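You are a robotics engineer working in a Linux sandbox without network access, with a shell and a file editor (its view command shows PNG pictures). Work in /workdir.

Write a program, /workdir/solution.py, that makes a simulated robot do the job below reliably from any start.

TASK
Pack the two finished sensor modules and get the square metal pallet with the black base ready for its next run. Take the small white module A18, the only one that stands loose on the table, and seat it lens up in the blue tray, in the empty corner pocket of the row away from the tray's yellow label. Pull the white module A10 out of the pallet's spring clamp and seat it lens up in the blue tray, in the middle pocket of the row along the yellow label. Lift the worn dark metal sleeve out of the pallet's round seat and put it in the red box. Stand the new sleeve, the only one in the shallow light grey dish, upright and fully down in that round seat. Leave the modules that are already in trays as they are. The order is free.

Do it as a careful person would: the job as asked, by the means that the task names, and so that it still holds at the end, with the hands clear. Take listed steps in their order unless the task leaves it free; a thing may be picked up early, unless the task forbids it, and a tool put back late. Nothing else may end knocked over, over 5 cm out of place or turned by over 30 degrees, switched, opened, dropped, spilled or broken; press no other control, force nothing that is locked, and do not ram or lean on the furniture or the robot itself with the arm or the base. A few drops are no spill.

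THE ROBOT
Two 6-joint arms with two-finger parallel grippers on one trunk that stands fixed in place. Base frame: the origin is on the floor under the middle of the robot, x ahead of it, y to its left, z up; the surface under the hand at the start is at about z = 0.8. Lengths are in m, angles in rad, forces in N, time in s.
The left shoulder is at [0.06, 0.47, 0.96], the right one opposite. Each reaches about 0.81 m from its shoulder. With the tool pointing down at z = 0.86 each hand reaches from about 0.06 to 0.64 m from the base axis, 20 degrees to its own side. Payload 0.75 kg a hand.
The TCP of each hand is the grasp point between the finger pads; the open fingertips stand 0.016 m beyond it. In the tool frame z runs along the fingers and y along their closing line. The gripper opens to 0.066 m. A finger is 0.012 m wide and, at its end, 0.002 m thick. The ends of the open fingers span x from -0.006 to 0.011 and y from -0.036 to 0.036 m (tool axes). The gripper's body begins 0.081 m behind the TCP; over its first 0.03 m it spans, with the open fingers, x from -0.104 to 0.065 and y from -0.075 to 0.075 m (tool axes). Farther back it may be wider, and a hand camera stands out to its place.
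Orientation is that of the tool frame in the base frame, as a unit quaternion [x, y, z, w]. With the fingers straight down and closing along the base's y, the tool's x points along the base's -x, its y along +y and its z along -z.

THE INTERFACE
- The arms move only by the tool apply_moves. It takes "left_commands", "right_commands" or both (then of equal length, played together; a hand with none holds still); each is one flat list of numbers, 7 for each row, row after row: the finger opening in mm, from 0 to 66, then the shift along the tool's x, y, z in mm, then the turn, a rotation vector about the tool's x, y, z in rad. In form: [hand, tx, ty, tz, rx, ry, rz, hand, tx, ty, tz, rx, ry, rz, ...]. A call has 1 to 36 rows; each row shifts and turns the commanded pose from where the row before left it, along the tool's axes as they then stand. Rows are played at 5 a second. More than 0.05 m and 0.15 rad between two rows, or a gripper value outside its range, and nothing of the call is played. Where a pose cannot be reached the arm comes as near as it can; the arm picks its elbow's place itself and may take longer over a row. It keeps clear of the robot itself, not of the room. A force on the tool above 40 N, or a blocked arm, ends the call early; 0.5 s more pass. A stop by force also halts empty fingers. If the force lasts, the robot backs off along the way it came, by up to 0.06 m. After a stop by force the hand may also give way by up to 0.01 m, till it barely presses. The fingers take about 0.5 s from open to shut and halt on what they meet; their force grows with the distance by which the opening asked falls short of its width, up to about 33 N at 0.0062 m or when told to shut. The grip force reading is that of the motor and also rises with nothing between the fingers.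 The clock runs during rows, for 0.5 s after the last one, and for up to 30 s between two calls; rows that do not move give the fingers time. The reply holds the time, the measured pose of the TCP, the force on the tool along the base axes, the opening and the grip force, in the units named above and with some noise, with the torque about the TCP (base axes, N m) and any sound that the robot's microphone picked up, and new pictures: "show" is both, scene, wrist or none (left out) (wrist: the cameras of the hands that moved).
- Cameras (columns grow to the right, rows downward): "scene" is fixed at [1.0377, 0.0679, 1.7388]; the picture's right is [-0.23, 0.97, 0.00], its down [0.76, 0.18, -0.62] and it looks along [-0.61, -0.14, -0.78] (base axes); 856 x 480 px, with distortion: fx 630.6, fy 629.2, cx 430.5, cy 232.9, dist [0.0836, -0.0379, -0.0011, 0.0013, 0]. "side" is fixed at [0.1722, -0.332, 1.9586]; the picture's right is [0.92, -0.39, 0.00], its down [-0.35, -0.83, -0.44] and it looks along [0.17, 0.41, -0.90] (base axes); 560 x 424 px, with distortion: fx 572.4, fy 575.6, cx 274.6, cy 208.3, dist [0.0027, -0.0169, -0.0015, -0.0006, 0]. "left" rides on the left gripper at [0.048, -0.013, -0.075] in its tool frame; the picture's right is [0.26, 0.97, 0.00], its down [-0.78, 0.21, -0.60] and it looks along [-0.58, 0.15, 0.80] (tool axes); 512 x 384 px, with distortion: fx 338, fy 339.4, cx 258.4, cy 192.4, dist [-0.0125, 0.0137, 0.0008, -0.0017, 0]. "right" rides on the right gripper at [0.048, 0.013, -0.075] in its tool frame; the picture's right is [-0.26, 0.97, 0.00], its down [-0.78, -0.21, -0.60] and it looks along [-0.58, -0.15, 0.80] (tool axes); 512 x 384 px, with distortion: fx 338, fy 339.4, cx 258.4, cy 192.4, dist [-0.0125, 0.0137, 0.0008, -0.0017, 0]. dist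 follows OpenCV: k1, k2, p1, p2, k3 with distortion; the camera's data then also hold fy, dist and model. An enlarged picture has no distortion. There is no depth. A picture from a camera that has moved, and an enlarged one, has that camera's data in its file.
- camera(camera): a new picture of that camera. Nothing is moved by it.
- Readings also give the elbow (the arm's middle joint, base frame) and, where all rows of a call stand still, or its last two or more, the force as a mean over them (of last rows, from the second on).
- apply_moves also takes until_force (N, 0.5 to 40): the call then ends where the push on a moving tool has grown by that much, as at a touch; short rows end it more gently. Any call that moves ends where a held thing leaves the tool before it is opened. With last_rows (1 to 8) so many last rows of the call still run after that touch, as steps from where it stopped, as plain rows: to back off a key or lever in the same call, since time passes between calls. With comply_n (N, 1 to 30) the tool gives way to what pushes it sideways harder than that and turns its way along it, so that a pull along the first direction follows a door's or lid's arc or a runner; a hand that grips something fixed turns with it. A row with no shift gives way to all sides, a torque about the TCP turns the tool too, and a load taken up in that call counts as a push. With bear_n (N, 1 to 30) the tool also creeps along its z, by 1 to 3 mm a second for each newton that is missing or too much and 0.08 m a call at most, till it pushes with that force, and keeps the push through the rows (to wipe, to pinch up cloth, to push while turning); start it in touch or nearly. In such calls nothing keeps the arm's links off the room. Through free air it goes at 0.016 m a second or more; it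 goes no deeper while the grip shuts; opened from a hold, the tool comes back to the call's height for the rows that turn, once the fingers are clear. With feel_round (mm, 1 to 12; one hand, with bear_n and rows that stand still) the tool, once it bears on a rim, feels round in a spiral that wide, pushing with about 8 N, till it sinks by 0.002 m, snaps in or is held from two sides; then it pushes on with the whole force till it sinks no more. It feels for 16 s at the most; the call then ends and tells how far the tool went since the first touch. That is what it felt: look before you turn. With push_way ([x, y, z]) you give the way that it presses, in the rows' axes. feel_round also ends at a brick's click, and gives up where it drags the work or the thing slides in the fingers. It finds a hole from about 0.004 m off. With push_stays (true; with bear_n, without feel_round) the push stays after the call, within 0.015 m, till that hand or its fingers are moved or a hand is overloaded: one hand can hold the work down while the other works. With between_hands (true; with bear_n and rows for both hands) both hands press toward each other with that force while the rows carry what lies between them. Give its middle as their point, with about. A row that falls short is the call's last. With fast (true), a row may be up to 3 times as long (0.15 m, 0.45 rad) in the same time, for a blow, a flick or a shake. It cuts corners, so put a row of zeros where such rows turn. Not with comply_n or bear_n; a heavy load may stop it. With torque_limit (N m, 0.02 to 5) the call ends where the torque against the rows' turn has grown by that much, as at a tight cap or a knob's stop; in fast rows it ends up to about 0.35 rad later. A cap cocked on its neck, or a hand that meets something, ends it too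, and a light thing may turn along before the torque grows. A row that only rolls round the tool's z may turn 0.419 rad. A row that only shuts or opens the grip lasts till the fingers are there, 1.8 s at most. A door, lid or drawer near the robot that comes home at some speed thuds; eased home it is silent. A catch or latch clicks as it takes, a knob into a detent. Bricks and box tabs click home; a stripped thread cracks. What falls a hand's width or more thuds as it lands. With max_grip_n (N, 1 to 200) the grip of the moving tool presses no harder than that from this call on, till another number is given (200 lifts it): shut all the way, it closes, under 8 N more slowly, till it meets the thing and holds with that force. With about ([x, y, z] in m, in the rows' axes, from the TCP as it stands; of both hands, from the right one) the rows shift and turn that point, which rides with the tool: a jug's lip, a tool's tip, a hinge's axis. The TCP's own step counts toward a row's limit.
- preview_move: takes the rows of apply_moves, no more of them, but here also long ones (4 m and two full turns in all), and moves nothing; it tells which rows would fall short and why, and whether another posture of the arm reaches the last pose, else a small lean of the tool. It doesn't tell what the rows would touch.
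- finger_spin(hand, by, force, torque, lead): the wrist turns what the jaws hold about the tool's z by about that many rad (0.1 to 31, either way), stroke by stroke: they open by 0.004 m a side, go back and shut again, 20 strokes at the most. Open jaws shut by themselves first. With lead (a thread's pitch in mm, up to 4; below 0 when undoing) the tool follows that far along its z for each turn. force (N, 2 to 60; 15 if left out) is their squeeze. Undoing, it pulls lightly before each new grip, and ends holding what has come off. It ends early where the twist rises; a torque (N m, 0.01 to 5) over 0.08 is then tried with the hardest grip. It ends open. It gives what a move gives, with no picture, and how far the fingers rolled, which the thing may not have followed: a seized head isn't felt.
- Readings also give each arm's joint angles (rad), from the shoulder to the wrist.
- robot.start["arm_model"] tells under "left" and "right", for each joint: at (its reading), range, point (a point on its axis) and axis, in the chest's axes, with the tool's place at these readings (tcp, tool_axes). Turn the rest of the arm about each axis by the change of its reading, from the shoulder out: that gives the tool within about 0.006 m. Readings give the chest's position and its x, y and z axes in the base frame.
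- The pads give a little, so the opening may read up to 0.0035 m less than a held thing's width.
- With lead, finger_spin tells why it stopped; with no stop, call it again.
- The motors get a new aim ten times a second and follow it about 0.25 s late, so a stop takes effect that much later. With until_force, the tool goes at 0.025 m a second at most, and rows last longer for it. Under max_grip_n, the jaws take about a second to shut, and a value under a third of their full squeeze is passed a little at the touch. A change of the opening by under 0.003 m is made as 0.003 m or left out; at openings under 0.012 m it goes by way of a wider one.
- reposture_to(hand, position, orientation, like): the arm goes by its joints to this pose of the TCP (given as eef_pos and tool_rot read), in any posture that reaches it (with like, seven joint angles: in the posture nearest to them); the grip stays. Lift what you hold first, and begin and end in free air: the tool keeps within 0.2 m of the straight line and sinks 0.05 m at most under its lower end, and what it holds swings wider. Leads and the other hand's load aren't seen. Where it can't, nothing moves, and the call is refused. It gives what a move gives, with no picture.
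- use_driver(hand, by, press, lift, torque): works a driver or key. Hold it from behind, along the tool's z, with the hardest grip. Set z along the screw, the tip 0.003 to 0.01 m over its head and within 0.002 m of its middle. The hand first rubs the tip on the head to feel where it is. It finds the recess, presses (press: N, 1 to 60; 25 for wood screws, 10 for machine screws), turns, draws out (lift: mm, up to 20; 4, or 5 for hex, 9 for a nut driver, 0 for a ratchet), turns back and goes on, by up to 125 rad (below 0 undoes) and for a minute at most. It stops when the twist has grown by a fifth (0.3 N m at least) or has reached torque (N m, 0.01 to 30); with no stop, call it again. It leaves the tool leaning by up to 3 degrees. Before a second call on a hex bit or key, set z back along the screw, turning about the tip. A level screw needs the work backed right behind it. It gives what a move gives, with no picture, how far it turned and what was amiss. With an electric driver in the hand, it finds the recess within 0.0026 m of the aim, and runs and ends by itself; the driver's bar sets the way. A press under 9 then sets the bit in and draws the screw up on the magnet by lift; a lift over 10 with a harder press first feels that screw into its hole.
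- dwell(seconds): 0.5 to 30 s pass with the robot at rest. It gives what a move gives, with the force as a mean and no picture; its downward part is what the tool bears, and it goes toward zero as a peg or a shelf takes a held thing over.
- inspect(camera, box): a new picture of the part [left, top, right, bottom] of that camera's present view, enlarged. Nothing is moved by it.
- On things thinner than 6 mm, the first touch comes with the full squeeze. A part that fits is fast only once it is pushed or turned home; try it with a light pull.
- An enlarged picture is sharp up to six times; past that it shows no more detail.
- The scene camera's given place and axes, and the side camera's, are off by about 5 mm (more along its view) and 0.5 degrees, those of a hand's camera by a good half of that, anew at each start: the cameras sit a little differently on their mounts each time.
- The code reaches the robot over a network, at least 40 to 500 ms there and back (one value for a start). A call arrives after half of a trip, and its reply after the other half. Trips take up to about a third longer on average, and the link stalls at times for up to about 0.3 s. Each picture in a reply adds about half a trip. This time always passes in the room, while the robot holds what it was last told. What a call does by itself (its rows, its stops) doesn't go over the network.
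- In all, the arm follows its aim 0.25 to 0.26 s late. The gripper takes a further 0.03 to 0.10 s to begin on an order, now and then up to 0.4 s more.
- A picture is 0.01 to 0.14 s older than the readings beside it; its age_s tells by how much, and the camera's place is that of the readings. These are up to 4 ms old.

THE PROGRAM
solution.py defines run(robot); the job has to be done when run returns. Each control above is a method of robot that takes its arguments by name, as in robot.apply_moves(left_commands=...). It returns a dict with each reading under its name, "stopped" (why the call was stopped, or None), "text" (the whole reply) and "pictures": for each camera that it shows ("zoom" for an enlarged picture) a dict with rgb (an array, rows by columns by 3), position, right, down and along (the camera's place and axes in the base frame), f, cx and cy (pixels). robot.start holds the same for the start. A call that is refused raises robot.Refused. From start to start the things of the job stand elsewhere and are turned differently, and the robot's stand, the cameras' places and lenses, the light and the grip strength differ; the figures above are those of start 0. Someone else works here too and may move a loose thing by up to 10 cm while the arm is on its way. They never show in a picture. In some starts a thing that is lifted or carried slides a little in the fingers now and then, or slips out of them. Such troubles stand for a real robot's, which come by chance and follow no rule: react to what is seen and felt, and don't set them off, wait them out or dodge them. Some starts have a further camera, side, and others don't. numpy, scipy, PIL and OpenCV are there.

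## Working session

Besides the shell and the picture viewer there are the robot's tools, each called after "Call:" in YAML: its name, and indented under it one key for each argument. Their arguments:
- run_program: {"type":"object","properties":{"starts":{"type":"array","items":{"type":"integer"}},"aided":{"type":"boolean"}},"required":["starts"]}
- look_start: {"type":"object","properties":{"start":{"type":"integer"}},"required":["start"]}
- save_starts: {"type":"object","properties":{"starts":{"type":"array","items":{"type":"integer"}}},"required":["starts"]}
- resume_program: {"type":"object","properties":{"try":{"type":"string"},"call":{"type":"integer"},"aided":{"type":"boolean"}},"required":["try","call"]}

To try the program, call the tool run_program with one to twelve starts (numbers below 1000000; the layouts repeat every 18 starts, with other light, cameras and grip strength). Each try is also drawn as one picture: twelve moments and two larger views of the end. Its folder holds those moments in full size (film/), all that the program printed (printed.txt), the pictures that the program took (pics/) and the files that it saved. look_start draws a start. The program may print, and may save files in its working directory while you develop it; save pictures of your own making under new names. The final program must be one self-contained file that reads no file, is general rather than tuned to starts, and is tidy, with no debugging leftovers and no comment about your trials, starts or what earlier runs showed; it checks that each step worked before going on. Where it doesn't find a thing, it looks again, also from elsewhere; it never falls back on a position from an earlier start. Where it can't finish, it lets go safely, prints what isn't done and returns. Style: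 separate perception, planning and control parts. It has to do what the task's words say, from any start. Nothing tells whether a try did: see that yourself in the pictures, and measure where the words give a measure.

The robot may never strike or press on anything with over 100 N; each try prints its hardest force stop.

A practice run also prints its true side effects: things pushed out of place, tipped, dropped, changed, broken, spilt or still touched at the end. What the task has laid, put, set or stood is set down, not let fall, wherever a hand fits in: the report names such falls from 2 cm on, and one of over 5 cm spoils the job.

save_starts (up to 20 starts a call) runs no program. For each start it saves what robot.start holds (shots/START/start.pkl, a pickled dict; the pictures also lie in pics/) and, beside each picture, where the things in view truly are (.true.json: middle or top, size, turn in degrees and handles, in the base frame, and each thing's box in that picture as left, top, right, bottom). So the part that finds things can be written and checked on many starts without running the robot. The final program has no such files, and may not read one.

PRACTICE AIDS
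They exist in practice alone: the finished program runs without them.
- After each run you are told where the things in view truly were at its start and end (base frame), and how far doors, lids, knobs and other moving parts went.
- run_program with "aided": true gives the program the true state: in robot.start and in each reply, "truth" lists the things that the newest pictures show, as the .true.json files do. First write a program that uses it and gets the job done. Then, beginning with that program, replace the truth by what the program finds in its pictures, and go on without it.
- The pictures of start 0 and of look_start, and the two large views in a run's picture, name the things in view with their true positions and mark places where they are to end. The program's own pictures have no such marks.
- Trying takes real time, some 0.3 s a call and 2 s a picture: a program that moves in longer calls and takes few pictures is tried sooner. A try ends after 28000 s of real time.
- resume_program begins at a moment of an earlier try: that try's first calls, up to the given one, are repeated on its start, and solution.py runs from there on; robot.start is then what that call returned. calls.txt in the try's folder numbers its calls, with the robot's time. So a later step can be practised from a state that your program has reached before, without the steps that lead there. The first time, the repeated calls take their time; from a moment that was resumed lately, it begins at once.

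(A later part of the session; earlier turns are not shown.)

View /tmp/rp/049_caught.jpg

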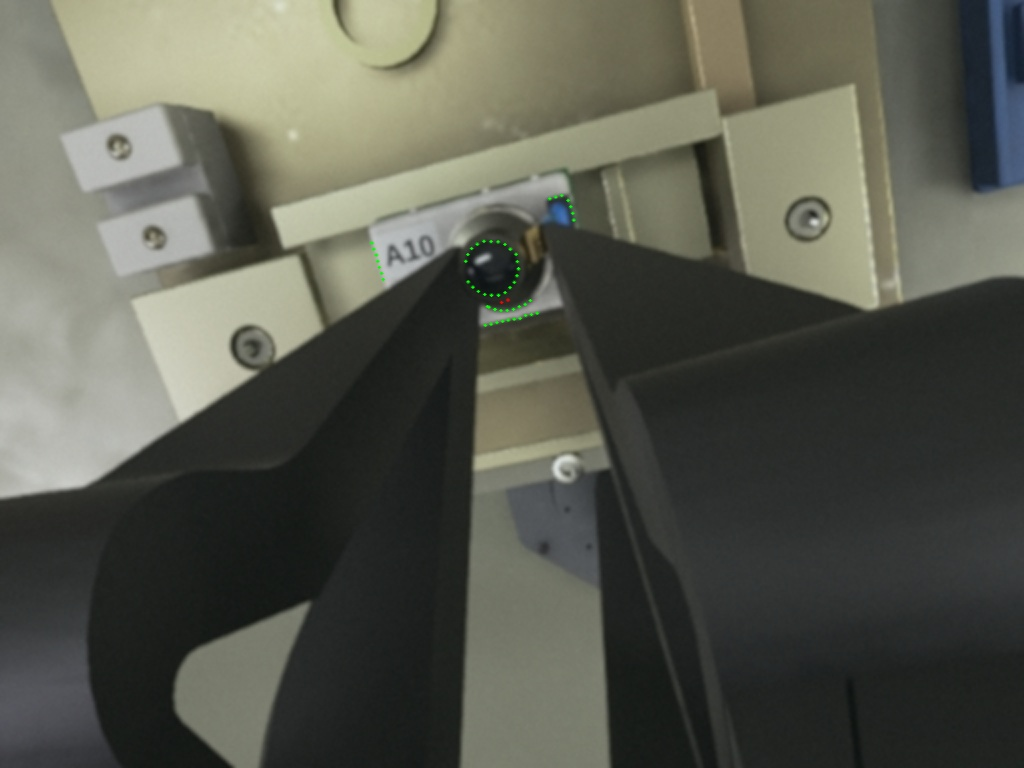

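Call:
run_program:
  starts: [107,115,116,117,118,119,120,121,122,123,124,125]
  aided: true

```text
start 107: the program ran to its end; ended at 498 s after 128 calls; force stops 0; side effects: none; picture: runs/027_start107/film.png
truly, at the start (base frame, m): sensor module middle [0.602, -0.24, 0.814], turned -74.0 degrees; blue module tray back right pocket top [0.482, -0.224, 0.805], turned -90.0 degrees; sensor module middle [0.415, 0.026, 0.872], turned -90.0 degrees; blue module tray front middle pocket top [0.428, -0.17, 0.805], turned -90.0 degrees; worn lens sleeve middle [0.466, 0.042, 0.858], turned -90.0 degrees; red reject box middle [0.528, 0.284, 0.817], turned -178.0 degrees; lens sleeve middle [0.64, 0.085, 0.815], turned -90.0 degrees; round pallet seat top [0.466, 0.042, 0.847], turned -90.0 degrees; blue module tray middle [0.455, -0.17, 0.807], turned -90.0 degrees; nest jaw middle [0.425, -0.005, 0.852], slid to 0.0004 (shut 0.0, open 0.006); workpiece pallet middle [0.445, 0.03, 0.835], turned -90.0 degrees; sensor module middle [0.482, -0.116, 0.819], turned -90.0 degrees; sleeve dish middle [0.64, 0.085, 0.808], turned -86.0 degrees; sensor module middle [0.642, -0.369, 0.819], turned -89.0 degrees; pressure knob middle [0.685, 0.27, 0.866], turned to 0.0 degrees (shut -90.0, open 45.0); sensor module middle [0.643, -0.423, 0.819], turned -89.0 degrees
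truly, at the end (base frame, m): sensor module middle [0.482, -0.224, 0.819], turned -90.0 degrees; blue module tray back right pocket top [0.482, -0.224, 0.805], turned -90.0 degrees; sensor module middle [0.427, -0.171, 0.819], turned -90.0 degrees; blue module tray front middle pocket top [0.428, -0.17, 0.805], turned -90.0 degrees; worn lens sleeve middle [0.524, 0.282, 0.815], turned -41.0 degrees; red reject box middle [0.528, 0.284, 0.817], turned -178.0 degrees; lens sleeve middle [0.466, 0.042, 0.858], turned -179.0 degrees; round pallet seat top [0.466, 0.042, 0.847], turned -90.0 degrees; blue module tray middle [0.455, -0.17, 0.807], turned -90.0 degrees; sensor module middle [0.482, -0.116, 0.819], turned -90.0 degrees
truly, parts that move: nest jaw slides from 0 (shut) to 6 (open) mm: 0.4 at the start, -0 to 0.6 on the way, -0 at the end; pressure knob turns from -90 (shut) to 45 (open) degrees: 0 at the start, 0 to 0 on the way, 0 at the end; air valve lever turns from 0 (shut) to 90 (open) degrees: 0 at the start, 0 to 0 on the way, 0 at the end; alcohol dispenser dish slides from 0 (shut) to 5 (open) mm: -0 at the start, -0 to -0 on the way, -0 at the end
worn does not sit between the fingers as planned
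new is not where it was

start 115: the program ran to its end; ended at 473 s after 142 calls; force stops 0; side effects: none; picture: runs/027_start115/film.png
truly, at the start (base frame, m): sensor module middle [0.602, 0.033, 0.814], turned -109.0 degrees; blue module tray back right pocket top [0.522, -0.124, 0.805], turned -90.0 degrees; sensor module middle [0.455, 0.126, 0.872], turned -90.0 degrees; blue module tray front middle pocket top [0.468, -0.07, 0.805], turned -90.0 degrees; worn lens sleeve middle [0.506, 0.142, 0.858], turned -90.0 degrees; red reject box middle [0.379, 0.405, 0.817], turned 142.0 degrees; lens sleeve middle [0.68, 0.185, 0.815], turned -90.0 degrees; round pallet seat top [0.506, 0.142, 0.847], turned -90.0 degrees; nest jaw middle [0.465, 0.095, 0.852], slid to 0.0004 (shut 0.0, open 0.006); workpiece pallet middle [0.485, 0.13, 0.835], turned -90.0 degrees; blue module tray middle [0.495, -0.07, 0.807], turned -90.0 degrees; sensor module middle [0.522, -0.016, 0.819], turned -90.0 degrees; pressure knob middle [0.635, 0.37, 0.866], turned to 0.0 degrees (shut -90.0, open 45.0); sleeve dish middle [0.68, 0.185, 0.808], turned -86.0 degrees; air valve lever middle [0.635, 0.471, 0.865], turned to 0.0 degrees (shut 0.0, open 90.0)
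truly, at the end (base frame, m): sensor module middle [0.521, -0.124, 0.819], turned -90.0 degrees; blue module tray back right pocket top [0.522, -0.124, 0.805], turned -90.0 degrees; sensor module middle [0.468, -0.07, 0.819], turned -90.0 degrees; blue module tray front middle pocket top [0.468, -0.07, 0.805], turned -90.0 degrees; worn lens sleeve middle [0.375, 0.405, 0.815], turned -69.0 degrees; red reject box middle [0.379, 0.405, 0.817], turned 142.0 degrees; lens sleeve middle [0.506, 0.142, 0.858], turned -90.0 degrees; round pallet seat top [0.506, 0.142, 0.847], turned -90.0 degrees; nest jaw middle [0.465, 0.095, 0.852], slid to -0.0 (shut 0.0, open 0.006); workpiece pallet middle [0.485, 0.13, 0.835], turned -90.0 degrees; trim dial middle [0.6, -0.468, 0.849], turned to 0.0 degrees (shut -90.0, open 90.0); pressure knob middle [0.635, 0.37, 0.866], turned to 0.0 degrees (shut -90.0, open 45.0)
truly, parts that move: nest jaw slides from 0 (shut) to 6 (open) mm: 0.4 at the start, -0 to 0.6 on the way, -0 at the end; pressure knob turns from -90 (shut) to 45 (open) degrees: 0 at the start, 0 to 0 on the way, 0 at the end; air valve lever turns from 0 (shut) to 90 (open) degrees: 0 at the start, 0 to 0 on the way, 0 at the end; trim dial turns from -90 (shut) to 90 (open) degrees: 0 at the start, 0 to 0 on the way, 0 at the end; alcohol dispenser dish slides from 0 (shut) to 5 (open) mm: -0 at the start, -0 to -0 on the way, -0 at the end; right spares door turns from 0 (shut) to 110 (open) degrees: 0 at the start, 0 to 0 on the way, 0 at the end

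start 116: the program ran to its end; ended at 420 s after 142 calls; force stops 0; side effects: none; picture: runs/027_start116/film.png
truly, at the start (base frame, m): sensor module middle [0.576, -0.017, 0.814], turned -140.0 degrees; blue module tray back right pocket top [0.347, -0.124, 0.805], turned -90.0 degrees; sensor module middle [0.28, 0.126, 0.872], turned -90.0 degrees; blue module tray front middle pocket top [0.293, -0.07, 0.805], turned -90.0 degrees; worn lens sleeve middle [0.331, 0.142, 0.858], turned -90.0 degrees; red reject box middle [0.414, 0.36, 0.817], turned 171.0 degrees; lens sleeve middle [0.505, 0.185, 0.815], turned -90.0 degrees; round pallet seat top [0.331, 0.142, 0.847], turned -90.0 degrees; return button middle [0.544, -0.652, 0.855], slid to -0.0 (shut 0.0, open 0.003); feed button middle [0.544, -0.705, 0.855], slid to -0.0 (shut 0.0, open 0.003); emergency stop button middle [0.56, -0.772, 0.881], slid to 0.0 (shut 0.0, open 0.007); test button middle [0.542, -0.555, 0.843], slid to -0.0 (shut 0.0, open 0.003); nest switch middle [0.595, -0.65, 0.861], turned to 0.0 degrees (shut 0.0, open 90.0); nest jaw middle [0.29, 0.095, 0.852], slid to 0.0004 (shut 0.0, open 0.006); workpiece pallet middle [0.31, 0.13, 0.835], turned -90.0 degrees; main switch middle [0.65, -0.772, 0.862], turned to 90.0 degrees (shut 0.0, open 90.0)
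truly, at the end (base frame, m): sensor module middle [0.347, -0.123, 0.819], turned 90.0 degrees; blue module tray back right pocket top [0.346, -0.123, 0.805], turned -90.0 degrees; sensor module middle [0.292, -0.069, 0.819], turned 90.0 degrees; blue module tray front middle pocket top [0.293, -0.069, 0.805], turned -90.0 degrees; worn lens sleeve middle [0.41, 0.36, 0.815], turned -54.0 degrees; red reject box middle [0.414, 0.36, 0.817], turned 171.0 degrees; lens sleeve middle [0.33, 0.141, 0.858], turned -82.0 degrees; round pallet seat top [0.331, 0.142, 0.847], turned -90.0 degrees; workpiece pallet middle [0.31, 0.13, 0.835], turned -90.0 degrees; nest jaw middle [0.29, 0.095, 0.852], slid to -0.0 (shut 0.0, open 0.006); sensor module middle [0.508, -0.323, 0.819], turned -88.0 degrees; trim dial middle [0.55, -0.468, 0.849], turned to 0.0 degrees (shut -90.0, open 90.0); sensor module middle [0.507, -0.269, 0.819], turned -88.0 degrees; pressure knob middle [0.585, 0.37, 0.866], turned to 0.0 degrees (shut -90.0, open 45.0); store button middle [0.542, -0.522, 0.843], slid to -0.0 (shut 0.0, open 0.003); black module tray middle [0.535, -0.322, 0.807], turned -88.0 degrees
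truly, parts that move: return button slides from 0 (shut) to 3 (open) mm: -0 at the start, -0 to -0 on the way, -0 at the end; feed button slides from 0 (shut) to 3 (open) mm: -0 at the start, -0 to -0 on the way, -0 at the end; emergency stop button slides from 0 (shut) to 7 (open) mm: 0 at the start, 0 to 0 on the way, 0 at the end; test button slides from 0 (shut) to 3 (open) mm: -0 at the start, -0 to -0 on the way, -0 at the end; nest switch turns from 0 (shut) to 90 (open) degrees: 0 at the start, 0 to 0 on the way, 0 at the end; nest jaw slides from 0 (shut) to 6 (open) mm: 0.4 at the start, -0 to 0.5 on the way, -0 at the end; main switch turns from 0 (shut) to 90 (open) degrees: 90 at the start, 90 to 90 on the way, 90 at the end; tester hood turns from 0 (shut) to 105 (open) degrees: -0 at the start, -0 to -0 on the way, -0 at the end

start 117: the program ran to its end; ended at 356 s after 97 calls; force stops 0; side effects: none; picture: runs/027_start117/film.png
truly, at the start (base frame, m): sensor module middle [0.491, 0.049, 0.814], turned -72.0 degrees; blue module tray back right pocket top [0.391, -0.124, 0.805], turned -90.0 degrees; sensor module middle [0.324, 0.126, 0.872], turned -90.0 degrees; blue module tray front middle pocket top [0.337, -0.07, 0.805], turned -90.0 degrees; worn lens sleeve middle [0.375, 0.142, 0.858], turned -90.0 degrees; red reject box middle [0.408, 0.352, 0.817], turned -95.0 degrees; lens sleeve middle [0.549, 0.185, 0.815], turned -90.0 degrees; round pallet seat top [0.375, 0.142, 0.847], turned -90.0 degrees; blue module tray middle [0.364, -0.07, 0.807], turned -90.0 degrees; sensor module middle [0.391, -0.016, 0.819], turned -90.0 degrees; nest jaw middle [0.334, 0.095, 0.852], slid to 0.0004 (shut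 0.0, open 0.006); workpiece pallet middle [0.354, 0.13, 0.835], turned -90.0 degrees; sensor module middle [0.551, -0.269, 0.819], turned -89.0 degrees; sensor module middle [0.605, -0.267, 0.819], turned -89.0 degrees; sensor module middle [0.552, -0.323, 0.819], turned -89.0 degrees; sleeve dish middle [0.549, 0.185, 0.808], turned -86.0 degrees
truly, at the end (base frame, m): sensor module middle [0.388, -0.124, 0.819], turned -91.0 degrees; blue module tray back right pocket top [0.388, -0.125, 0.805], turned -91.0 degrees; sensor module middle [0.335, -0.069, 0.819], turned -90.0 degrees; blue module tray front middle pocket top [0.334, -0.07, 0.805], turned -91.0 degrees; worn lens sleeve middle [0.405, 0.351, 0.815], turned -124.0 degrees; red reject box middle [0.408, 0.352, 0.817], turned -95.0 degrees; lens sleeve middle [0.374, 0.142, 0.858], turned -91.0 degrees; round pallet seat top [0.375, 0.142, 0.847], turned -90.0 degrees; pressure knob middle [0.535, 0.37, 0.866], turned to 0.0 degrees (shut -90.0, open 45.0); trim dial middle [0.5, -0.468, 0.849], turned to 0.0 degrees (shut -90.0, open 90.0); workpiece pallet middle [0.354, 0.13, 0.835], turned -90.0 degrees; nest jaw middle [0.334, 0.095, 0.852], slid to -0.0 (shut 0.0, open 0.006); test button middle [0.492, -0.555, 0.843], slid to -0.0 (shut 0.0, open 0.003); sensor module middle [0.553, -0.377, 0.819], turned -89.0 degrees; sensor module middle [0.552, -0.323, 0.819], turned -89.0 degrees; sensor module middle [0.551, -0.269, 0.819], turned -89.0 degrees
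truly, parts that move: nest jaw slides from 0 (shut) to 6 (open) mm: 0.4 at the start, -0 to 0.5 on the way, -0 at the end; pressure knob turns from -90 (shut) to 45 (open) degrees: 0 at the start, 0 to 0 on the way, 0 at the end; air valve lever turns from 0 (shut) to 90 (open) degrees: 0 at the start, 0 to 0 on the way, 0 at the end; trim dial turns from -90 (shut) to 90 (open) degrees: 0 at the start, 0 to 0 on the way, 0 at the end; test button slides from 0 (shut) to 3 (open) mm: -0 at the start, -0 to -0 on the way, -0 at the end; alcohol dispenser dish slides from 0 (shut) to 5 (open) mm: -0 at the start, -0 to -0 on the way, -0 at the end

start 118: the program ran to its end; ended at 472 s after 129 calls; force stops 0; side effects: none; picture: runs/027_start118/film.png
truly, at the start (base frame, m): sensor module middle [0.564, 0.072, 0.814], turned 140.0 degrees; blue module tray back right pocket top [0.441, -0.124, 0.805], turned -90.0 degrees; sensor module middle [0.374, 0.126, 0.872], turned -90.0 degrees; blue module tray front middle pocket top [0.387, -0.07, 0.805], turned -90.0 degrees; worn lens sleeve middle [0.425, 0.142, 0.858], turned -90.0 degrees; red reject box middle [0.312, 0.386, 0.817], turned 146.0 degrees; lens sleeve middle [0.599, 0.185, 0.815], turned -90.0 degrees; round pallet seat top [0.425, 0.142, 0.847], turned -90.0 degrees; nest jaw middle [0.384, 0.095, 0.852], slid to 0.0004 (shut 0.0, open 0.006); workpiece pallet middle [0.404, 0.13, 0.835], turned -90.0 degrees; pressure knob middle [0.535, 0.37, 0.866], turned to 0.0 degrees (shut -90.0, open 45.0); blue module tray middle [0.414, -0.07, 0.807], turned -90.0 degrees; sensor module middle [0.441, -0.016, 0.819], turned -90.0 degrees; sleeve dish middle [0.599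, 0.185, 0.808], turned -86.0 degrees; air valve lever middle [0.535, 0.471, 0.865], turned to 0.0 degrees (shut 0.0, open 90.0); hex key middle [0.704, 0.17, 0.802], turned -78.0 degrees
truly, at the end (base frame, m): sensor module middle [0.441, -0.124, 0.819], turned -90.0 degrees; blue module tray back right pocket top [0.441, -0.124, 0.805], turned -90.0 degrees; sensor module middle [0.387, -0.07, 0.819], turned -90.0 degrees; blue module tray front middle pocket top [0.387, -0.07, 0.805], turned -90.0 degrees; worn lens sleeve middle [0.309, 0.386, 0.815], turned -62.0 degrees; red reject box middle [0.312, 0.386, 0.817], turned 146.0 degrees; lens sleeve middle [0.425, 0.141, 0.858], turned -105.0 degrees; round pallet seat top [0.425, 0.142, 0.847], turned -90.0 degrees; trim dial middle [0.5, -0.468, 0.849], turned to 0.0 degrees (shut -90.0, open 90.0); pressure knob middle [0.535, 0.37, 0.866], turned to 0.0 degrees (shut -90.0, open 45.0); air valve lever middle [0.535, 0.471, 0.865], turned to 0.0 degrees (shut 0.0, open 90.0); store button middle [0.492, -0.522, 0.843], slid to -0.0 (shut 0.0, open 0.003); workpiece pallet middle [0.404, 0.13, 0.835], turned -90.0 degrees; nest jaw middle [0.384, 0.095, 0.852], slid to -0.0 (shut 0.0, open 0.006); alcohol dispenser dish middle [0.515, 0.6, 0.863], slid to -0.0 (shut 0.0, open 0.005); alcohol dispenser middle [0.515, 0.6, 0.827], turned -90.0 degrees
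truly, parts that move: nest jaw slides from 0 (shut) to 6 (open) mm: 0.4 at the start, -0 to 0.6 on the way, -0 at the end; pressure knob turns from -90 (shut) to 45 (open) degrees: 0 at the start, 0 to 0 on the way, 0 at the end; air valve lever turns from 0 (shut) to 90 (open) degrees: 0 at the start, 0 to 0 on the way, 0 at the end; alcohol dispenser dish slides from 0 (shut) to 5 (open) mm: -0 at the start, -0 to -0 on the way, -0 at the end; return button slides from 0 (shut) to 3 (open) mm: -0 at the start, -0 to -0 on the way, -0 at the end; tester hood turns from 0 (shut) to 105 (open) degrees: -0 at the start, -0 to -0 on the way, -0 at the end; trim dial turns from -90 (shut) to 90 (open) degrees: 0 at the start, 0 to 0 on the way, 0 at the end; store button slides from 0 (shut) to 3 (open) mm: -0 at the start, -0 to -0 on the way, -0 at the end

start 119: the program ran to its end; ended at 340 s after 94 calls; force stops 0; side effects: none; picture: runs/027_start119/film.png
truly, at the start (base frame, m): sensor module middle [0.657, -0.156, 0.814], turned -63.0 degrees; blue module tray back right pocket top [0.436, -0.324, 0.805], turned -90.0 degrees; sensor module middle [0.369, -0.074, 0.872], turned -90.0 degrees; blue module tray front middle pocket top [0.382, -0.27, 0.805], turned -90.0 degrees; worn lens sleeve middle [0.42, -0.058, 0.858], turned -90.0 degrees; red reject box middle [0.458, 0.133, 0.817], turned -34.0 degrees; lens sleeve middle [0.594, -0.015, 0.815], turned -90.0 degrees; round pallet seat top [0.42, -0.058, 0.847], turned -90.0 degrees; nest jaw middle [0.379, -0.105, 0.852], slid to 0.0004 (shut 0.0, open 0.006); workpiece pallet middle [0.399, -0.07, 0.835], turned -90.0 degrees; pressure knob middle [0.585, 0.17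, 0.866], turned to 0.0 degrees (shut -90.0, open 45.0); blue module tray middle [0.409, -0.27, 0.807], turned -90.0 degrees; sensor module middle [0.436, -0.216, 0.819], turned -90.0 degrees; sleeve dish middle [0.594, -0.015, 0.808], turned -86.0 degrees; air valve lever middle [0.585, 0.271, 0.865], turned to 0.0 degrees (shut 0.0, open 90.0); hex key middle [0.699, -0.03, 0.802], turned -78.0 degrees
truly, at the end (base frame, m): sensor module middle [0.437, -0.324, 0.819], turned -91.0 degrees; blue module tray back right pocket top [0.436, -0.324, 0.805], turned -90.0 degrees; sensor module middle [0.383, -0.27, 0.819], turned -90.0 degrees; blue module tray front middle pocket top [0.382, -0.27, 0.805], turned -90.0 degrees; worn lens sleeve middle [0.454, 0.13, 0.815], turned -70.0 degrees; red reject box middle [0.458, 0.133, 0.817], turned -34.0 degrees; lens sleeve middle [0.42, -0.058, 0.858], turned -28.0 degrees; round pallet seat top [0.42, -0.058, 0.847], turned -90.0 degrees; blue module tray middle [0.409, -0.27, 0.807], turned -90.0 degrees; sensor module middle [0.436, -0.216, 0.819], turned -90.0 degrees; alcohol dispenser dish middle [0.565, 0.4, 0.863], slid to -0.0 (shut 0.0, open 0.005); nest jaw middle [0.379, -0.105, 0.852], slid to -0.0 (shut 0.0, open 0.006); alcohol dispenser middle [0.565, 0.4, 0.827], turned -90.0 degrees; air valve lever middle [0.585, 0.271, 0.865], turned to 0.0 degrees (shut 0.0, open 90.0); foam cleaning sponge middle [0.56, 0.48, 0.813]; workpiece pallet middle [0.399, -0.07, 0.835], turned -90.0 degrees
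truly, parts that move: nest jaw slides from 0 (shut) to 6 (open) mm: 0.4 at the start, -0 to 0.6 on the way, -0 at the end; pressure knob turns from -90 (shut) to 45 (open) degrees: 0 at the start, 0 to 0 on the way, 0 at the end; air valve lever turns from 0 (shut) to 90 (open) degrees: 0 at the start, 0 to 0 on the way, 0 at the end; alcohol dispenser dish slides from 0 (shut) to 5 (open) mm: -0 at the start, -0 to -0 on the way, -0 at the end; parts scale tare button slides from 0 (shut) to 2 (open) mm: -0 at the start, -0 to -0 on the way, -0 at the end; pallet stopper slides from 0 (shut) to 12 (open) mm: -0 at the start, -0 to -0 on the way, -0 at the end

start 120: the program ran to its end; ended at 292 s after 88 calls; force stops 0; side effects: none; picture: runs/027_start120/film.png
truly, at the start (base frame, m): sensor module middle [0.411, 0.008, 0.814], turned 11.0 degrees; blue module tray back right pocket top [0.316, -0.124, 0.805], turned -90.0 degrees; sensor module middle [0.249, 0.126, 0.872], turned -90.0 degrees; blue module tray front middle pocket top [0.262, -0.07, 0.805], turned -90.0 degrees; worn lens sleeve middle [0.3, 0.142, 0.858], turned -90.0 degrees; red reject box middle [0.389, 0.359, 0.817], turned 4.0 degrees; lens sleeve middle [0.474, 0.185, 0.815], turned -90.0 degrees; round pallet seat top [0.3, 0.142, 0.847], turned -90.0 degrees; pressure knob middle [0.535, 0.37, 0.866], turned to 0.0 degrees (shut -90.0, open 45.0); sensor module middle [0.316, -0.016, 0.819], turned -90.0 degrees; blue module tray middle [0.289, -0.07, 0.807], turned -90.0 degrees; nest jaw middle [0.259, 0.095, 0.852], slid to 0.0004 (shut 0.0, open 0.006); sleeve dish middle [0.474, 0.185, 0.808], turned -86.0 degrees; air valve lever middle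 [0.535, 0.471, 0.865], turned to 0.0 degrees (shut 0.0, open 90.0); workpiece pallet middle [0.279, 0.13, 0.835], turned -90.0 degrees; hex key middle [0.579, 0.17, 0.802], turned -78.0 degrees
truly, at the end (base frame, m): sensor module middle [0.315, -0.119, 0.819], turned -90.0 degrees; blue module tray back right pocket top [0.315, -0.12, 0.805], turned -90.0 degrees; sensor module middle [0.262, -0.066, 0.819], turned 90.0 degrees; blue module tray front middle pocket top [0.262, -0.065, 0.805], turned -90.0 degrees; worn lens sleeve middle [0.385, 0.359, 0.815], turned -55.0 degrees; red reject box middle [0.389, 0.359, 0.817], turned 4.0 degrees; lens sleeve middle [0.3, 0.142, 0.858], turned -105.0 degrees; round pallet seat top [0.3, 0.142, 0.847], turned -90.0 degrees; workpiece pallet middle [0.279, 0.13, 0.835], turned -90.0 degrees; trim dial middle [0.5, -0.468, 0.849], turned to 0.0 degrees (shut -90.0, open 90.0); pressure knob middle [0.535, 0.37, 0.866], turned to 0.0 degrees (shut -90.0, open 45.0); sensor module middle [0.478, -0.377, 0.819], turned -89.0 degrees; sensor module middle [0.477, -0.323, 0.819], turned -89.0 degrees; nest jaw middle [0.259, 0.095, 0.852], slid to -0.0 (shut 0.0, open 0.006); air valve lever middle [0.535, 0.471, 0.865], turned to 0.0 degrees (shut 0.0, open 90.0); sensor module middle [0.476, -0.269, 0.819], turned -89.0 degrees
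truly, parts that move: pressure knob turns from -90 (shut) to 45 (open) degrees: 0 at the start, 0 to 0 on the way, 0 at the end; nest jaw slides from 0 (shut) to 6 (open) mm: 0.4 at the start, -0 to 0.6 on the way, -0 at the end; air valve lever turns from 0 (shut) to 90 (open) degrees: 0 at the start, 0 to 0 on the way, 0 at the end; trim dial turns from -90 (shut) to 90 (open) degrees: 0 at the start, 0 to 0 on the way, 0 at the end; alcohol dispenser dish slides from 0 (shut) to 5 (open) mm: -0 at the start, -0 to -0 on the way, -0 at the end

start 121: the program ran to its end; ended at 343 s after 85 calls; force stops 0; side effects: none; picture: runs/027_start121/film.png
truly, at the start (base frame, m): sensor module middle [0.427, -0.081, 0.814], turned 25.0 degrees; blue module tray back right pocket top [0.351, -0.174, 0.805], turned -90.0 degrees; sensor module middle [0.284, 0.076, 0.872], turned -90.0 degrees; blue module tray front middle pocket top [0.297, -0.12, 0.805], turned -90.0 degrees; worn lens sleeve middle [0.335, 0.092, 0.858], turned -90.0 degrees; red reject box middle [0.347, 0.353, 0.817], turned -57.0 degrees; lens sleeve middle [0.509, 0.135, 0.815], turned -90.0 degrees; round pallet seat top [0.335, 0.092, 0.847], turned -90.0 degrees; sensor module middle [0.351, -0.066, 0.819], turned -90.0 degrees; nest jaw middle [0.294, 0.045, 0.852], slid to 0.0004 (shut 0.0, open 0.006); blue module tray middle [0.324, -0.12, 0.807], turned -90.0 degrees; workpiece pallet middle [0.314, 0.08, 0.835], turned -90.0 degrees; sleeve dish middle [0.509, 0.135, 0.808], turned -86.0 degrees; sensor module middle [0.511, -0.319, 0.819], turned -89.0 degrees; pressure knob middle [0.585, 0.32, 0.866], turned to 0.0 degrees (shut -90.0, open 45.0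); sensor module middle [0.565, -0.317, 0.819], turned -89.0 degrees
truly, at the end (base frame, m): sensor module middle [0.347, -0.174, 0.819], turned 90.0 degrees; blue module tray back right pocket top [0.346, -0.175, 0.805], turned -91.0 degrees; sensor module middle [0.293, -0.12, 0.819], turned 90.0 degrees; blue module tray front middle pocket top [0.293, -0.12, 0.805], turned -91.0 degrees; worn lens sleeve middle [0.344, 0.352, 0.815], turned -86.0 degrees; red reject box middle [0.347, 0.353, 0.817], turned -57.0 degrees; lens sleeve middle [0.334, 0.092, 0.858], turned -73.0 degrees; round pallet seat top [0.334, 0.092, 0.847], turned -90.0 degrees; sensor module middle [0.512, -0.373, 0.819], turned -89.0 degrees; sensor module middle [0.511, -0.319, 0.819], turned -89.0 degrees; sensor module middle [0.513, -0.427, 0.819], turned -89.0 degrees; blue module tray middle [0.32, -0.12, 0.807], turned -91.0 degrees; workpiece pallet middle [0.314, 0.08, 0.835], turned -90.0 degrees; air valve lever middle [0.585, 0.421, 0.865], turned to 0.0 degrees (shut 0.0, open 90.0); pressure knob middle [0.585, 0.32, 0.866], turned to 0.0 degrees (shut -90.0, open 45.0); black module tray middle [0.539, -0.372, 0.807], turned -89.0 degrees
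truly, parts that move: nest jaw slides from 0 (shut) to 6 (open) mm: 0.4 at the start, -0 to 0.6 on the way, -0 at the end; pressure knob turns from -90 (shut) to 45 (open) degrees: 0 at the start, 0 to 0 on the way, 0 at the end; air valve lever turns from 0 (shut) to 90 (open) degrees: 0 at the start, 0 to 0 on the way, 0 at the end; alcohol dispenser dish slides from 0 (shut) to 5 (open) mm: -0 at the start, -0 to -0 on the way, -0 at the end

start 122: the program ran to its end; ended at 1262 s after 477 calls; force stops 0; side effects: none; picture: runs/027_start122/film.png
truly, at the start (base frame, m): sensor module middle [0.564, 0.03, 0.814], turned 163.0 degrees; blue module tray back right pocket top [0.47, -0.174, 0.805], turned -90.0 degrees; sensor module middle [0.403, 0.076, 0.872], turned -90.0 degrees; blue module tray front middle pocket top [0.416, -0.12, 0.805], turned -90.0 degrees; worn lens sleeve middle [0.454, 0.092, 0.858], turned -90.0 degrees; red reject box middle [0.396, 0.267, 0.817], turned -92.0 degrees; lens sleeve middle [0.628, 0.135, 0.815], turned -90.0 degrees; round pallet seat top [0.454, 0.092, 0.847], turned -90.0 degrees; nest jaw middle [0.413, 0.045, 0.852], slid to 0.0004 (shut 0.0, open 0.006); workpiece pallet middle [0.433, 0.08, 0.835], turned -90.0 degrees; pressure knob middle [0.585, 0.32, 0.866], turned to 0.0 degrees (shut -90.0, open 45.0); blue module tray middle [0.443, -0.12, 0.807], turned -90.0 degrees; sensor module middle [0.47, -0.066, 0.819], turned -90.0 degrees; sleeve dish middle [0.628, 0.135, 0.808], turned -86.0 degrees; air valve lever middle [0.585, 0.421, 0.865], turned to 0.0 degrees (shut 0.0, open 90.0); hex key middle [0.733, 0.12, 0.802], turned -78.0 degrees
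truly, at the end (base frame, m): sensor module middle [0.469, -0.175, 0.819], turned 90.0 degrees; blue module tray back right pocket top [0.47, -0.175, 0.805], turned -90.0 degrees; sensor module middle [0.415, -0.12, 0.819], turned -90.0 degrees; blue module tray front middle pocket top [0.416, -0.12, 0.805], turned -90.0 degrees; worn lens sleeve middle [0.391, 0.267, 0.815], turned -122.0 degrees; red reject box middle [0.396, 0.267, 0.817], turned -92.0 degrees; lens sleeve middle [0.462, 0.077, 0.857], turned -120.0 degrees; round pallet seat top [0.453, 0.091, 0.847], turned -90.0 degrees; air valve lever middle [0.585, 0.421, 0.865], turned to 0.0 degrees (shut 0.0, open 90.0); pressure knob middle [0.585, 0.32, 0.866], turned to 0.0 degrees (shut -90.0, open 45.0); trim dial middle [0.55, -0.518, 0.849], turned to 0.0 degrees (shut -90.0, open 90.0); alcohol dispenser dish middle [0.565, 0.55, 0.863], slid to -0.0 (shut 0.0, open 0.005); store button middle [0.542, -0.572, 0.843], slid to -0.0 (shut 0.0, open 0.003); blue module tray middle [0.443, -0.12, 0.807], turned -90.0 degrees; workpiece pallet middle [0.433, 0.079, 0.835], turned -90.0 degrees; test button middle [0.542, -0.605, 0.843], slid to -0.0 (shut 0.0, open 0.003)
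truly, parts that move: nest jaw slides from 0 (shut) to 6 (open) mm: 0.4 at the start, -0 to 0.6 on the way, -0 at the end; pressure knob turns from -90 (shut) to 45 (open) degrees: 0 at the start, 0 to 0 on the way, 0 at the end; air valve lever turns from 0 (shut) to 90 (open) degrees: 0 at the start, 0 to 0 on the way, 0 at the end; alcohol dispenser dish slides from 0 (shut) to 5 (open) mm: -0 at the start, -0 to -0 on the way, -0 at the end; trim dial turns from -90 (shut) to 90 (open) degrees: 0 at the start, 0 to 0 on the way, 0 at the end; store button slides from 0 (shut) to 3 (open) mm: -0 at the start, -0 to -0 on the way, -0 at the end; test button slides from 0 (shut) to 3 (open) mm: -0 at the start, -0 to -0 on the way, -0 at the end; tester hood turns from 0 (shut) to 105 (open) degrees: -0 at the start, -0 to -0 on the way, -0 at the end
A18 is not where it was
new does not go down into its place
new does not go down into its place
new is not where it was
new cannot be taken where it seems to be
new cannot be taken where it seems to be
new cannot be taken where it seems to be
new cannot be found
new is not where it was
new is not where it was
new cannot be found
Not done: the new sleeve in the round seat

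start 123: the program ran to its end; ended at 328 s after 77 calls; force stops 0; side effects: none; picture: runs/027_start123/film.png
truly, at the start (base frame, m): sensor module middle [0.642, -0.106, 0.814], turned 128.0 degrees; blue module tray back right pocket top [0.444, -0.324, 0.805], turned -90.0 degrees; sensor module middle [0.377, -0.074, 0.872], turned -90.0 degrees; blue module tray front middle pocket top [0.39, -0.27, 0.805], turned -90.0 degrees; worn lens sleeve middle [0.428, -0.058, 0.858], turned -90.0 degrees; red reject box middle [0.303, 0.13, 0.817], turned -140.0 degrees; lens sleeve middle [0.602, -0.015, 0.815], turned -90.0 degrees; round pallet seat top [0.428, -0.058, 0.847], turned -90.0 degrees; workpiece pallet middle [0.407, -0.07, 0.835], turned -90.0 degrees; nest jaw middle [0.387, -0.105, 0.852], slid to 0.0004 (shut 0.0, open 0.006); pressure knob middle [0.585, 0.17, 0.866], turned to 0.0 degrees (shut -90.0, open 45.0); air valve lever middle [0.585, 0.271, 0.865], turned to 0.0 degrees (shut 0.0, open 90.0); sleeve dish middle [0.602, -0.015, 0.808], turned -86.0 degrees; sensor module middle [0.444, -0.216, 0.819], turned -90.0 degrees; blue module tray middle [0.417, -0.27, 0.807], turned -90.0 degrees; alcohol dispenser dish middle [0.565, 0.4, 0.863], slid to -0.0 (shut 0.0, open 0.005)
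truly, at the end (base frame, m): sensor module middle [0.444, -0.324, 0.819], turned 90.0 degrees; blue module tray back right pocket top [0.444, -0.324, 0.805], turned -90.0 degrees; sensor module middle [0.39, -0.271, 0.819], turned -90.0 degrees; blue module tray front middle pocket top [0.39, -0.27, 0.805], turned -90.0 degrees; worn lens sleeve middle [0.3, 0.127, 0.815], turned -85.0 degrees; red reject box middle [0.303, 0.13, 0.817], turned -140.0 degrees; lens sleeve middle [0.428, -0.057, 0.858], turned -20.0 degrees; round pallet seat top [0.428, -0.058, 0.847], turned -90.0 degrees; blue module tray middle [0.417, -0.27, 0.807], turned -90.0 degrees; sensor module middle [0.444, -0.216, 0.819], turned -90.0 degrees; nest jaw middle [0.387, -0.105, 0.852], slid to -0.0 (shut 0.0, open 0.006); alcohol dispenser dish middle [0.565, 0.4, 0.863], slid to -0.0 (shut 0.0, open 0.005); alcohol dispenser middle [0.565, 0.4, 0.827], turned -90.0 degrees; air valve lever middle [0.585, 0.271, 0.865], turned to 0.0 degrees (shut 0.0, open 90.0); foam cleaning sponge middle [0.56, 0.48, 0.813]; workpiece pallet middle [0.407, -0.07, 0.835], turned -90.0 degrees
truly, parts that move: nest jaw slides from 0 (shut) to 6 (open) mm: 0.4 at the start, -0 to 0.6 on the way, -0 at the end; pressure knob turns from -90 (shut) to 45 (open) degrees: 0 at the start, 0 to 0 on the way, 0 at the end; air valve lever turns from 0 (shut) to 90 (open) degrees: 0 at the start, 0 to 0 on the way, 0 at the end; alcohol dispenser dish slides from 0 (shut) to 5 (open) mm: -0 at the start, -0 to -0 on the way, -0 at the end; pallet stopper slides from 0 (shut) to 12 (open) mm: -0 at the start, -0 to -0 on the way, -0 at the end

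start 124: the program ran to its end; ended at 335 s after 87 calls; force stops 0; side effects: none; picture: runs/027_start124/film.png
truly, at the start (base frame, m): sensor module middle [0.551, 0.007, 0.814], turned -52.0 degrees; blue module tray back right pocket top [0.476, -0.074, 0.805], turned -90.0 degrees; sensor module middle [0.409, 0.176, 0.872], turned -90.0 degrees; blue module tray front middle pocket top [0.422, -0.02, 0.805], turned -90.0 degrees; worn lens sleeve middle [0.46, 0.192, 0.858], turned -90.0 degrees; red reject box middle [0.374, 0.375, 0.817], turned 125.0 degrees; lens sleeve middle [0.634, 0.235, 0.815], turned -90.0 degrees; round pallet seat top [0.46, 0.192, 0.847], turned -90.0 degrees; feed button middle [0.594, -0.655, 0.855], slid to -0.0 (shut 0.0, open 0.003); return button middle [0.594, -0.602, 0.855], slid to -0.0 (shut 0.0, open 0.003); emergency stop button middle [0.61, -0.722, 0.881], slid to 0.0 (shut 0.0, open 0.007); nest jaw middle [0.419, 0.145, 0.852], slid to 0.0004 (shut 0.0, open 0.006); workpiece pallet middle [0.439, 0.18, 0.835], turned -90.0 degrees; test button middle [0.592, -0.505, 0.843], slid to -0.0 (shut 0.0, open 0.003); nest switch middle [0.645, -0.6, 0.861], turned to 0.0 degrees (shut 0.0, open 90.0); store button middle [0.592, -0.472, 0.843], slid to -0.0 (shut 0.0, open 0.003)
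truly, at the end (base frame, m): sensor module middle [0.476, -0.074, 0.819], turned -91.0 degrees; blue module tray back right pocket top [0.476, -0.074, 0.805], turned -90.0 degrees; sensor module middle [0.422, -0.021, 0.819], turned 90.0 degrees; blue module tray front middle pocket top [0.422, -0.02, 0.805], turned -90.0 degrees; worn lens sleeve middle [0.371, 0.374, 0.815], turned -101.0 degrees; red reject box middle [0.374, 0.375, 0.817], turned 125.0 degrees; lens sleeve middle [0.46, 0.191, 0.858], turned -89.0 degrees; round pallet seat top [0.46, 0.192, 0.847], turned -90.0 degrees; nest jaw middle [0.419, 0.145, 0.852], slid to -0.0 (shut 0.0, open 0.006); workpiece pallet middle [0.439, 0.18, 0.835], turned -90.0 degrees; trim dial middle [0.6, -0.418, 0.849], turned to 0.0 degrees (shut -90.0, open 90.0); store button middle [0.592, -0.472, 0.843], slid to -0.0 (shut 0.0, open 0.003); test button middle [0.592, -0.505, 0.843], slid to -0.0 (shut 0.0, open 0.003); pressure knob middle [0.635, 0.42, 0.866], turned to 0.0 degrees (shut -90.0, open 45.0)
truly, parts that move: feed button slides from 0 (shut) to 3 (open) mm: -0 at the start, -0 to -0 on the way, -0 at the end; return button slides from 0 (shut) to 3 (open) mm: -0 at the start, -0 to -0 on the way, -0 at the end; emergency stop button slides from 0 (shut) to 7 (open) mm: 0 at the start, 0 to 0 on the way, 0 at the end; nest jaw slides from 0 (shut) to 6 (open) mm: 0.4 at the start, -0 to 0.6 on the way, -0 at the end; test button slides from 0 (shut) to 3 (open) mm: -0 at the start, -0 to -0 on the way, -0 at the end; nest switch turns from 0 (shut) to 90 (open) degrees: 0 at the start, 0 to 0 on the way, 0 at the end; store button slides from 0 (shut) to 3 (open) mm: -0 at the start, -0 to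 -0 on the way, -0 at the end; trim dial turns from -90 (shut) to 90 (open) degrees: 0 at the start, 0 to 0 on the way, 0 at the end

start 125: the program ran to its end; ended at 469 s after 154 calls; force stops 0; side effects: none; picture: runs/027_start125/film.png
truly, at the start (base frame, m): sensor module middle [0.602, -0.24, 0.814], turned -74.0 degrees; blue module tray back right pocket top [0.482, -0.224, 0.805], turned -90.0 degrees; sensor module middle [0.415, 0.026, 0.872], turned -90.0 degrees; blue module tray front middle pocket top [0.428, -0.17, 0.805], turned -90.0 degrees; worn lens sleeve middle [0.466, 0.042, 0.858], turned -90.0 degrees; red reject box middle [0.528, 0.284, 0.817], turned -178.0 degrees; lens sleeve middle [0.64, 0.085, 0.815], turned -90.0 degrees; round pallet seat top [0.466, 0.042, 0.847], turned -90.0 degrees; nest jaw middle [0.425, -0.005, 0.852], slid to 0.0004 (shut 0.0, open 0.006); workpiece pallet middle [0.445, 0.03, 0.835], turned -90.0 degrees; blue module tray middle [0.455, -0.17, 0.807], turned -90.0 degrees; sensor module middle [0.482, -0.116, 0.819], turned -90.0 degrees; sleeve dish middle [0.64, 0.085, 0.808], turned -86.0 degrees; pressure knob middle [0.685, 0.27, 0.866], turned to 0.0 degrees (shut -90.0, open 45.0)
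truly, at the end (base frame, m): sensor module middle [0.482, -0.224, 0.819], turned -90.0 degrees; blue module tray back right pocket top [0.482, -0.224, 0.805], turned -90.0 degrees; sensor module middle [0.428, -0.171, 0.819], turned -90.0 degrees; blue module tray front middle pocket top [0.428, -0.17, 0.805], turned -90.0 degrees; worn lens sleeve middle [0.525, 0.284, 0.815], turned -70.0 degrees; red reject box middle [0.528, 0.284, 0.817], turned -178.0 degrees; lens sleeve middle [0.466, 0.041, 0.858], turned -40.0 degrees; round pallet seat top [0.465, 0.041, 0.847], turned -90.0 degrees; blue module tray middle [0.455, -0.17, 0.807], turned -90.0 degrees
truly, parts that move: nest jaw slides from 0 (shut) to 6 (open) mm: 0.4 at the start, -0 to 0.6 on the way, -0 at the end; pressure knob turns from -90 (shut) to 45 (open) degrees: 0 at the start, 0 to 0 on the way, 0 at the end; air valve lever turns from 0 (shut) to 90 (open) degrees: 0 at the start, 0 to 0 on the way, 0 at the end; alcohol dispenser dish slides from 0 (shut) to 5 (open) mm: -0 at the start, -0 to -0 on the way, -0 at the end; right spares door turns from 0 (shut) to 110 (open) degrees: 0 at the start, 0 to 0 on the way, 0 at the end
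new does not go down into its place
```

```bash
cd /workdir; grep -n -E "PLAN new|PRINT|HOLD new|LETGO new|PUT new" runs/027_start122/log.txt | cut -c1-150 | head -30; echo; awk '/HOLD new/{f=1} f' runs/027_start122/log.txt | grep -E "held new|PRINT|PLAN" | sed -E 's/ +/ /g; s/\[ /[/g; s/ \]/]/g; s/-0\.( |\])/0\1/g; s/\.( |\])/\1/g' | head -62
```

```text
213:[54] PRINT A18 is not where it was
343:[93] PLAN new left w 15 tilt 25 r 0.0 to pallet [456.2  94.9 846.9] yaw -120
385:[105] HOLD new n 21 mid [ 2.8 -3.5 18.2] axis [ 24.4  -0.3 -51.8]
389:[106] PLAN new left w 14 tilt 25 r 0.0 to pallet [456.2  94.9 847. ] yaw -0
522:[137] PRINT new does not go down into its place
525:[138] PLAN new left w 14 tilt 25 r 0.0 to pallet [456.3  94.7 846.9] yaw -120
651:[168] PRINT new does not go down into its place
654:[169] PLAN new left w 14 tilt 25 r 0.0 to pallet [456.6  94.8 846.6] yaw -90
729:[187]   LETGO new settled 0.45 askew 0.48 [-0.1 -1.5  1.8  0.2  0.  -0. ] [-0.2 -0.9 -0.3  2.7 -0.6 -0. ] true [-1  1 15] tilt 7
736:[188] PRINT new is not where it was
762:[207] PLAN new none
763:[207] PRINT new cannot be taken where it seems to be
783:[220] PLAN new none
784:[220] PRINT new cannot be taken where it seems to be
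804:[233] PLAN new none
805:[233] PRINT new cannot be taken where it seems to be
921:[328] PRINT new cannot be found
959:[354] PLAN new left w 15 tilt -20 r 0.0 to pallet [454.6  94.5 845.5] yaw -90
976:[359] PRINT new is not where it was
996:[371] PLAN new left w 15 tilt -20 r 0.0 to pallet [454.5  94.5 845.4] yaw -60
1016:[378] PRINT new is not where it was
1134:[471] PRINT new cannot be found
1146:[477] PRINT Not done: the new sleeve in the round seat

[106] held new still -0.36 slid -0.27 [-0.1 -0.1 3.4 0.3 -0.1 0] true [176 44 2] tilt 0
[106] PLAN new left w 14 tilt 25 r 0.0 to pallet [456.2 94.9 847] yaw -0
[107] held new still -0.36 slid 0.18 [0.2 0.2 -4.4 -0.6 0.2 0] true [0 1 51] tilt 1
[108] held new still -0.39 slid -0.17 [0.6 0.2 -5.1 -0.6 0.6 0] true [-2 -5 26] tilt 1
[109] held new still -0.18 slid -0.17 [0 0 1.1 0.1 -0.5 0] true [-1 -3 18] tilt 1
[110] held new still -0.13 slid 0.03 [-0.1 0 -0.9 -0.1 1.1 0] true [-2 -2 16] tilt 1
[111] held new still -0.25 slid 0.04 [-0.1 0.1 -2.2 -0.3 2.3 0] true [0 -4 18] tilt 1
[112] held new still -0.13 slid 0.01 [-0.2 0 0.5 -0.1 5.7 -0.1] true [-1 -3 17] tilt 1
[113] held new still -0.04 slid -0.03 [0 0 0.1 0 -0.3 0] true [1 -4 16] tilt 1
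[114] held new still -0.13 slid -0.03 [-0.1 0 -0.3 0 1.8 0] true [2 -5 15] tilt 0
[115] held new still -0.40 slid 0.07 [0.1 0.2 -4.8 -0.6 0.2 0.1] true [-1 -3 27] tilt 1
[116] held new still -0.32 slid -0.06 [0.1 -0.2 7.7 0.6 -0.6 -0.1] true [-1 -2 19] tilt 1
[117] held new still -0.39 slid -0.21 [0.1 -0.1 5.5 0.4 -0.9 0] true [0 -3 20] tilt 1
[118] held new still -0.31 slid -0.06 [0.1 -0.2 6.3 0.5 -1 -0.1] true [0 -3 18] tilt 1
[119] held new still -0.25 slid -0.06 [0.1 -0.2 6.6 0.6 -0.5 -0.1] true [-1 -3 16] tilt 1
[120] held new still -0.14 slid -0.03 [0.2 -0.2 7.2 0.6 -0.7 -0.1] true [1 -4 16] tilt 0
[121] held new still -0.12 slid 0.05 [-0.1 0 -0.3 -0.1 2.8 0] true [1 -4 16] tilt 0
[122] held new still -0.39 slid -0.12 [0.1 0.2 -4.9 -0.6 0.2 0.1] true [1 -4 30] tilt 1
[123] held new still -0.40 slid 0.13 [0 0.2 -3.2 -0.5 0 0.1] true [-1 -2 26] tilt 1
[124] held new still -0.30 slid -0.10 [0.1 -0.2 5.2 0.4 -0.8 -0.1] true [0 -2 18] tilt 1
[125] held new still -0.20 slid 0.05 [0 -0.2 7.5 0.6 0.3 -0.1] true [-1 -3 16] tilt 1
[126] held new still -0.31 slid -0.16 [-0.1 0 -0.6 -0.1 2.2 0] true [-1 -4 17] tilt 1
[127] held new still -0.29 slid -0.06 [0.1 -0.1 4.7 0.4 -0.5 0] true [1 -5 18] tilt 1
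[128] held new still -0.23 slid -0.07 [0 0 1.4 0.1 1.1 0] true [0 -4 16] tilt 1
[129] held new still -0.27 slid -0.13 [0.1 -0.2 5.9 0.4 -1.2 0] true [0 -4 18] tilt 1
[130] held new still -0.25 slid -0.05 [-0.1 0 1.3 0.1 1.8 0] true [-1 -3 18] tilt 1
[131] held new still -0.11 slid -0.01 [-0.1 0 -0.3 0 1.8 0] true [1 -4 16] tilt 0
[132] held new still -0.13 slid 0.04 [-0.1 0 -0.4 -0.1 2.1 0] true [1 -4 15] tilt 0
[133] held new still -0.42 slid 0.05 [0.3 0.2 -4.7 -0.6 0.3 0] true [-1 -3 27] tilt 1
[134] held new still -0.30 slid -0.09 [0.1 -0.2 7.2 0.6 -0.8 -0.1] true [-1 -3 19] tilt 1
[135] held new still -0.32 slid -0.11 [0.1 -0.2 6.7 0.5 -1.1 -0.1] true [-1 -3 18] tilt 1
[136] held new still -0.24 slid 0.00 [0.1 -0.2 9 0.7 0 -0.1] true [0 -3 16] tilt 0
[137] held new still -0.13 slid -0.05 [0.1 -0.2 7.3 0.6 -0.4 -0.1] true [0 -4 16] tilt 0
[137] PRINT new does not go down into its place
[138] PLAN new left w 14 tilt 25 r 0.0 to pallet [456.3 94.7 846.9] yaw -120
[140] held new still -0.38 slid -0.32 [-0.1 -0.1 2.2 0.2 -0.1 0] true [-3 2 48] tilt 1
[141] held new still -0.42 slid 0.16 [0.3 0.2 -4.8 -0.6 0.3 0] true [-2 4 29] tilt 2
[142] held new still -0.36 slid 0.19 [-0.1 0.2 -4.8 -0.6 1.7 0.1] true [-3 5 19] tilt 2
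[143] held new still -0.16 slid 0.04 [0 -0.2 6.2 0.5 0.3 -0.1] true [-4 5 18] tilt 1
[144] held new still -0.35 slid 0.11 [0 0.2 -4.4 -0.5 0.6 0.1] true [-2 4 20] tilt 2
[145] held new still -0.36 slid 0.11 [0 0.2 -5.7 -0.7 0.5 0.1] true [-3 4 18] tilt 1
[146] held new still -0.05 slid 0.05 [0 -0.2 6.7 0.6 0.2 -0.1] true [-1 3 18] tilt 1
[147] held new still 0.12 slid 0.14 [0 0 0.7 0.1 -0.1 0] true [-1 3 16] tilt 1
[148] held new still -0.01 slid 0.05 [0.1 -0.1 6.1 0.4 -1.8 0] true [0 2 16] tilt 2
[149] held new still -0.35 slid 0.02 [0.3 0.1 -2.6 -0.3 0.3 0] true [0 3 29] tilt 1
[150] held new still -0.19 slid 0.05 [0 -0.2 7.8 0.6 0.3 -0.1] true [0 4 18] tilt 1
[151] held new still -0.12 slid -0.00 [0.1 -0.2 7.2 0.5 -1.3 -0.1] true [-1 4 18] tilt 1
[152] held new still -0.05 slid 0.03 [0 0.1 -0.9 -0.2 0.3 0] true [-1 4 19] tilt 1
[153] held new still -0.07 slid -0.00 [0 -0.2 8.8 0.7 0 -0.1] true [-1 3 18] tilt 1
[154] held new still 0.06 slid 0.09 [0 0 0.6 0.1 0 0] true [0 2 16] tilt 1
[155] held new still -0.05 slid 0.05 [0 -0.1 1.8 0.2 -0.2 0] true [0 2 16] tilt 1
[156] held new still -0.24 slid 0.21 [-0.2 0.1 -2.6 -0.4 -0.1 0.1] true [-2 2 29] tilt 0
[157] held new still -0.35 slid 0.21 [0 0.2 -4.8 -0.7 0.3 0.1] true [-3 4 19] tilt 1
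[158] held new still -0.37 slid 0.21 [0 0.2 -3.9 -0.5 0.7 0.1] true [-2 4 20] tilt 1
[159] held new still -0.15 slid -0.06 [0.1 -0.2 7.2 0.6 -0.1 -0.1] true [-2 3 16] tilt 1
[160] held new still -0.04 slid 0.11 [0 -0.1 6.1 0.5 0.7 -0.1] true [-1 3 16] tilt 1
[161] held new still -0.11 slid 0.02 [0 0.1 -1.3 -0.2 0 0] true [-1 3 28] tilt 1
[162] held new still -0.29 slid 0.04 [-0.1 0.1 -3.1 -0.4 3.2 0] true [-2 5 19] tilt 1
[163] held new still -0.32 slid 0.02 [-0.1 0.1 -3.6 -0.4 1.7 0] true [-2 5 18] tilt 1
[164] held new still -0.07 slid 0.08 [0 0.1 -1.2 -0.2 0 0] true [-2 3 20] tilt 1
[165] held new still -0.36 slid 0.04 [0 -0.2 7.2 0.6 -0.1 -0.1] true [-2 7 21] tilt 1
[166] held new still -0.33 slid 0.08 [-0.1 0.2 -4.6 -0.6 1.6 0.1] true [-2 5 18] tilt 1
```

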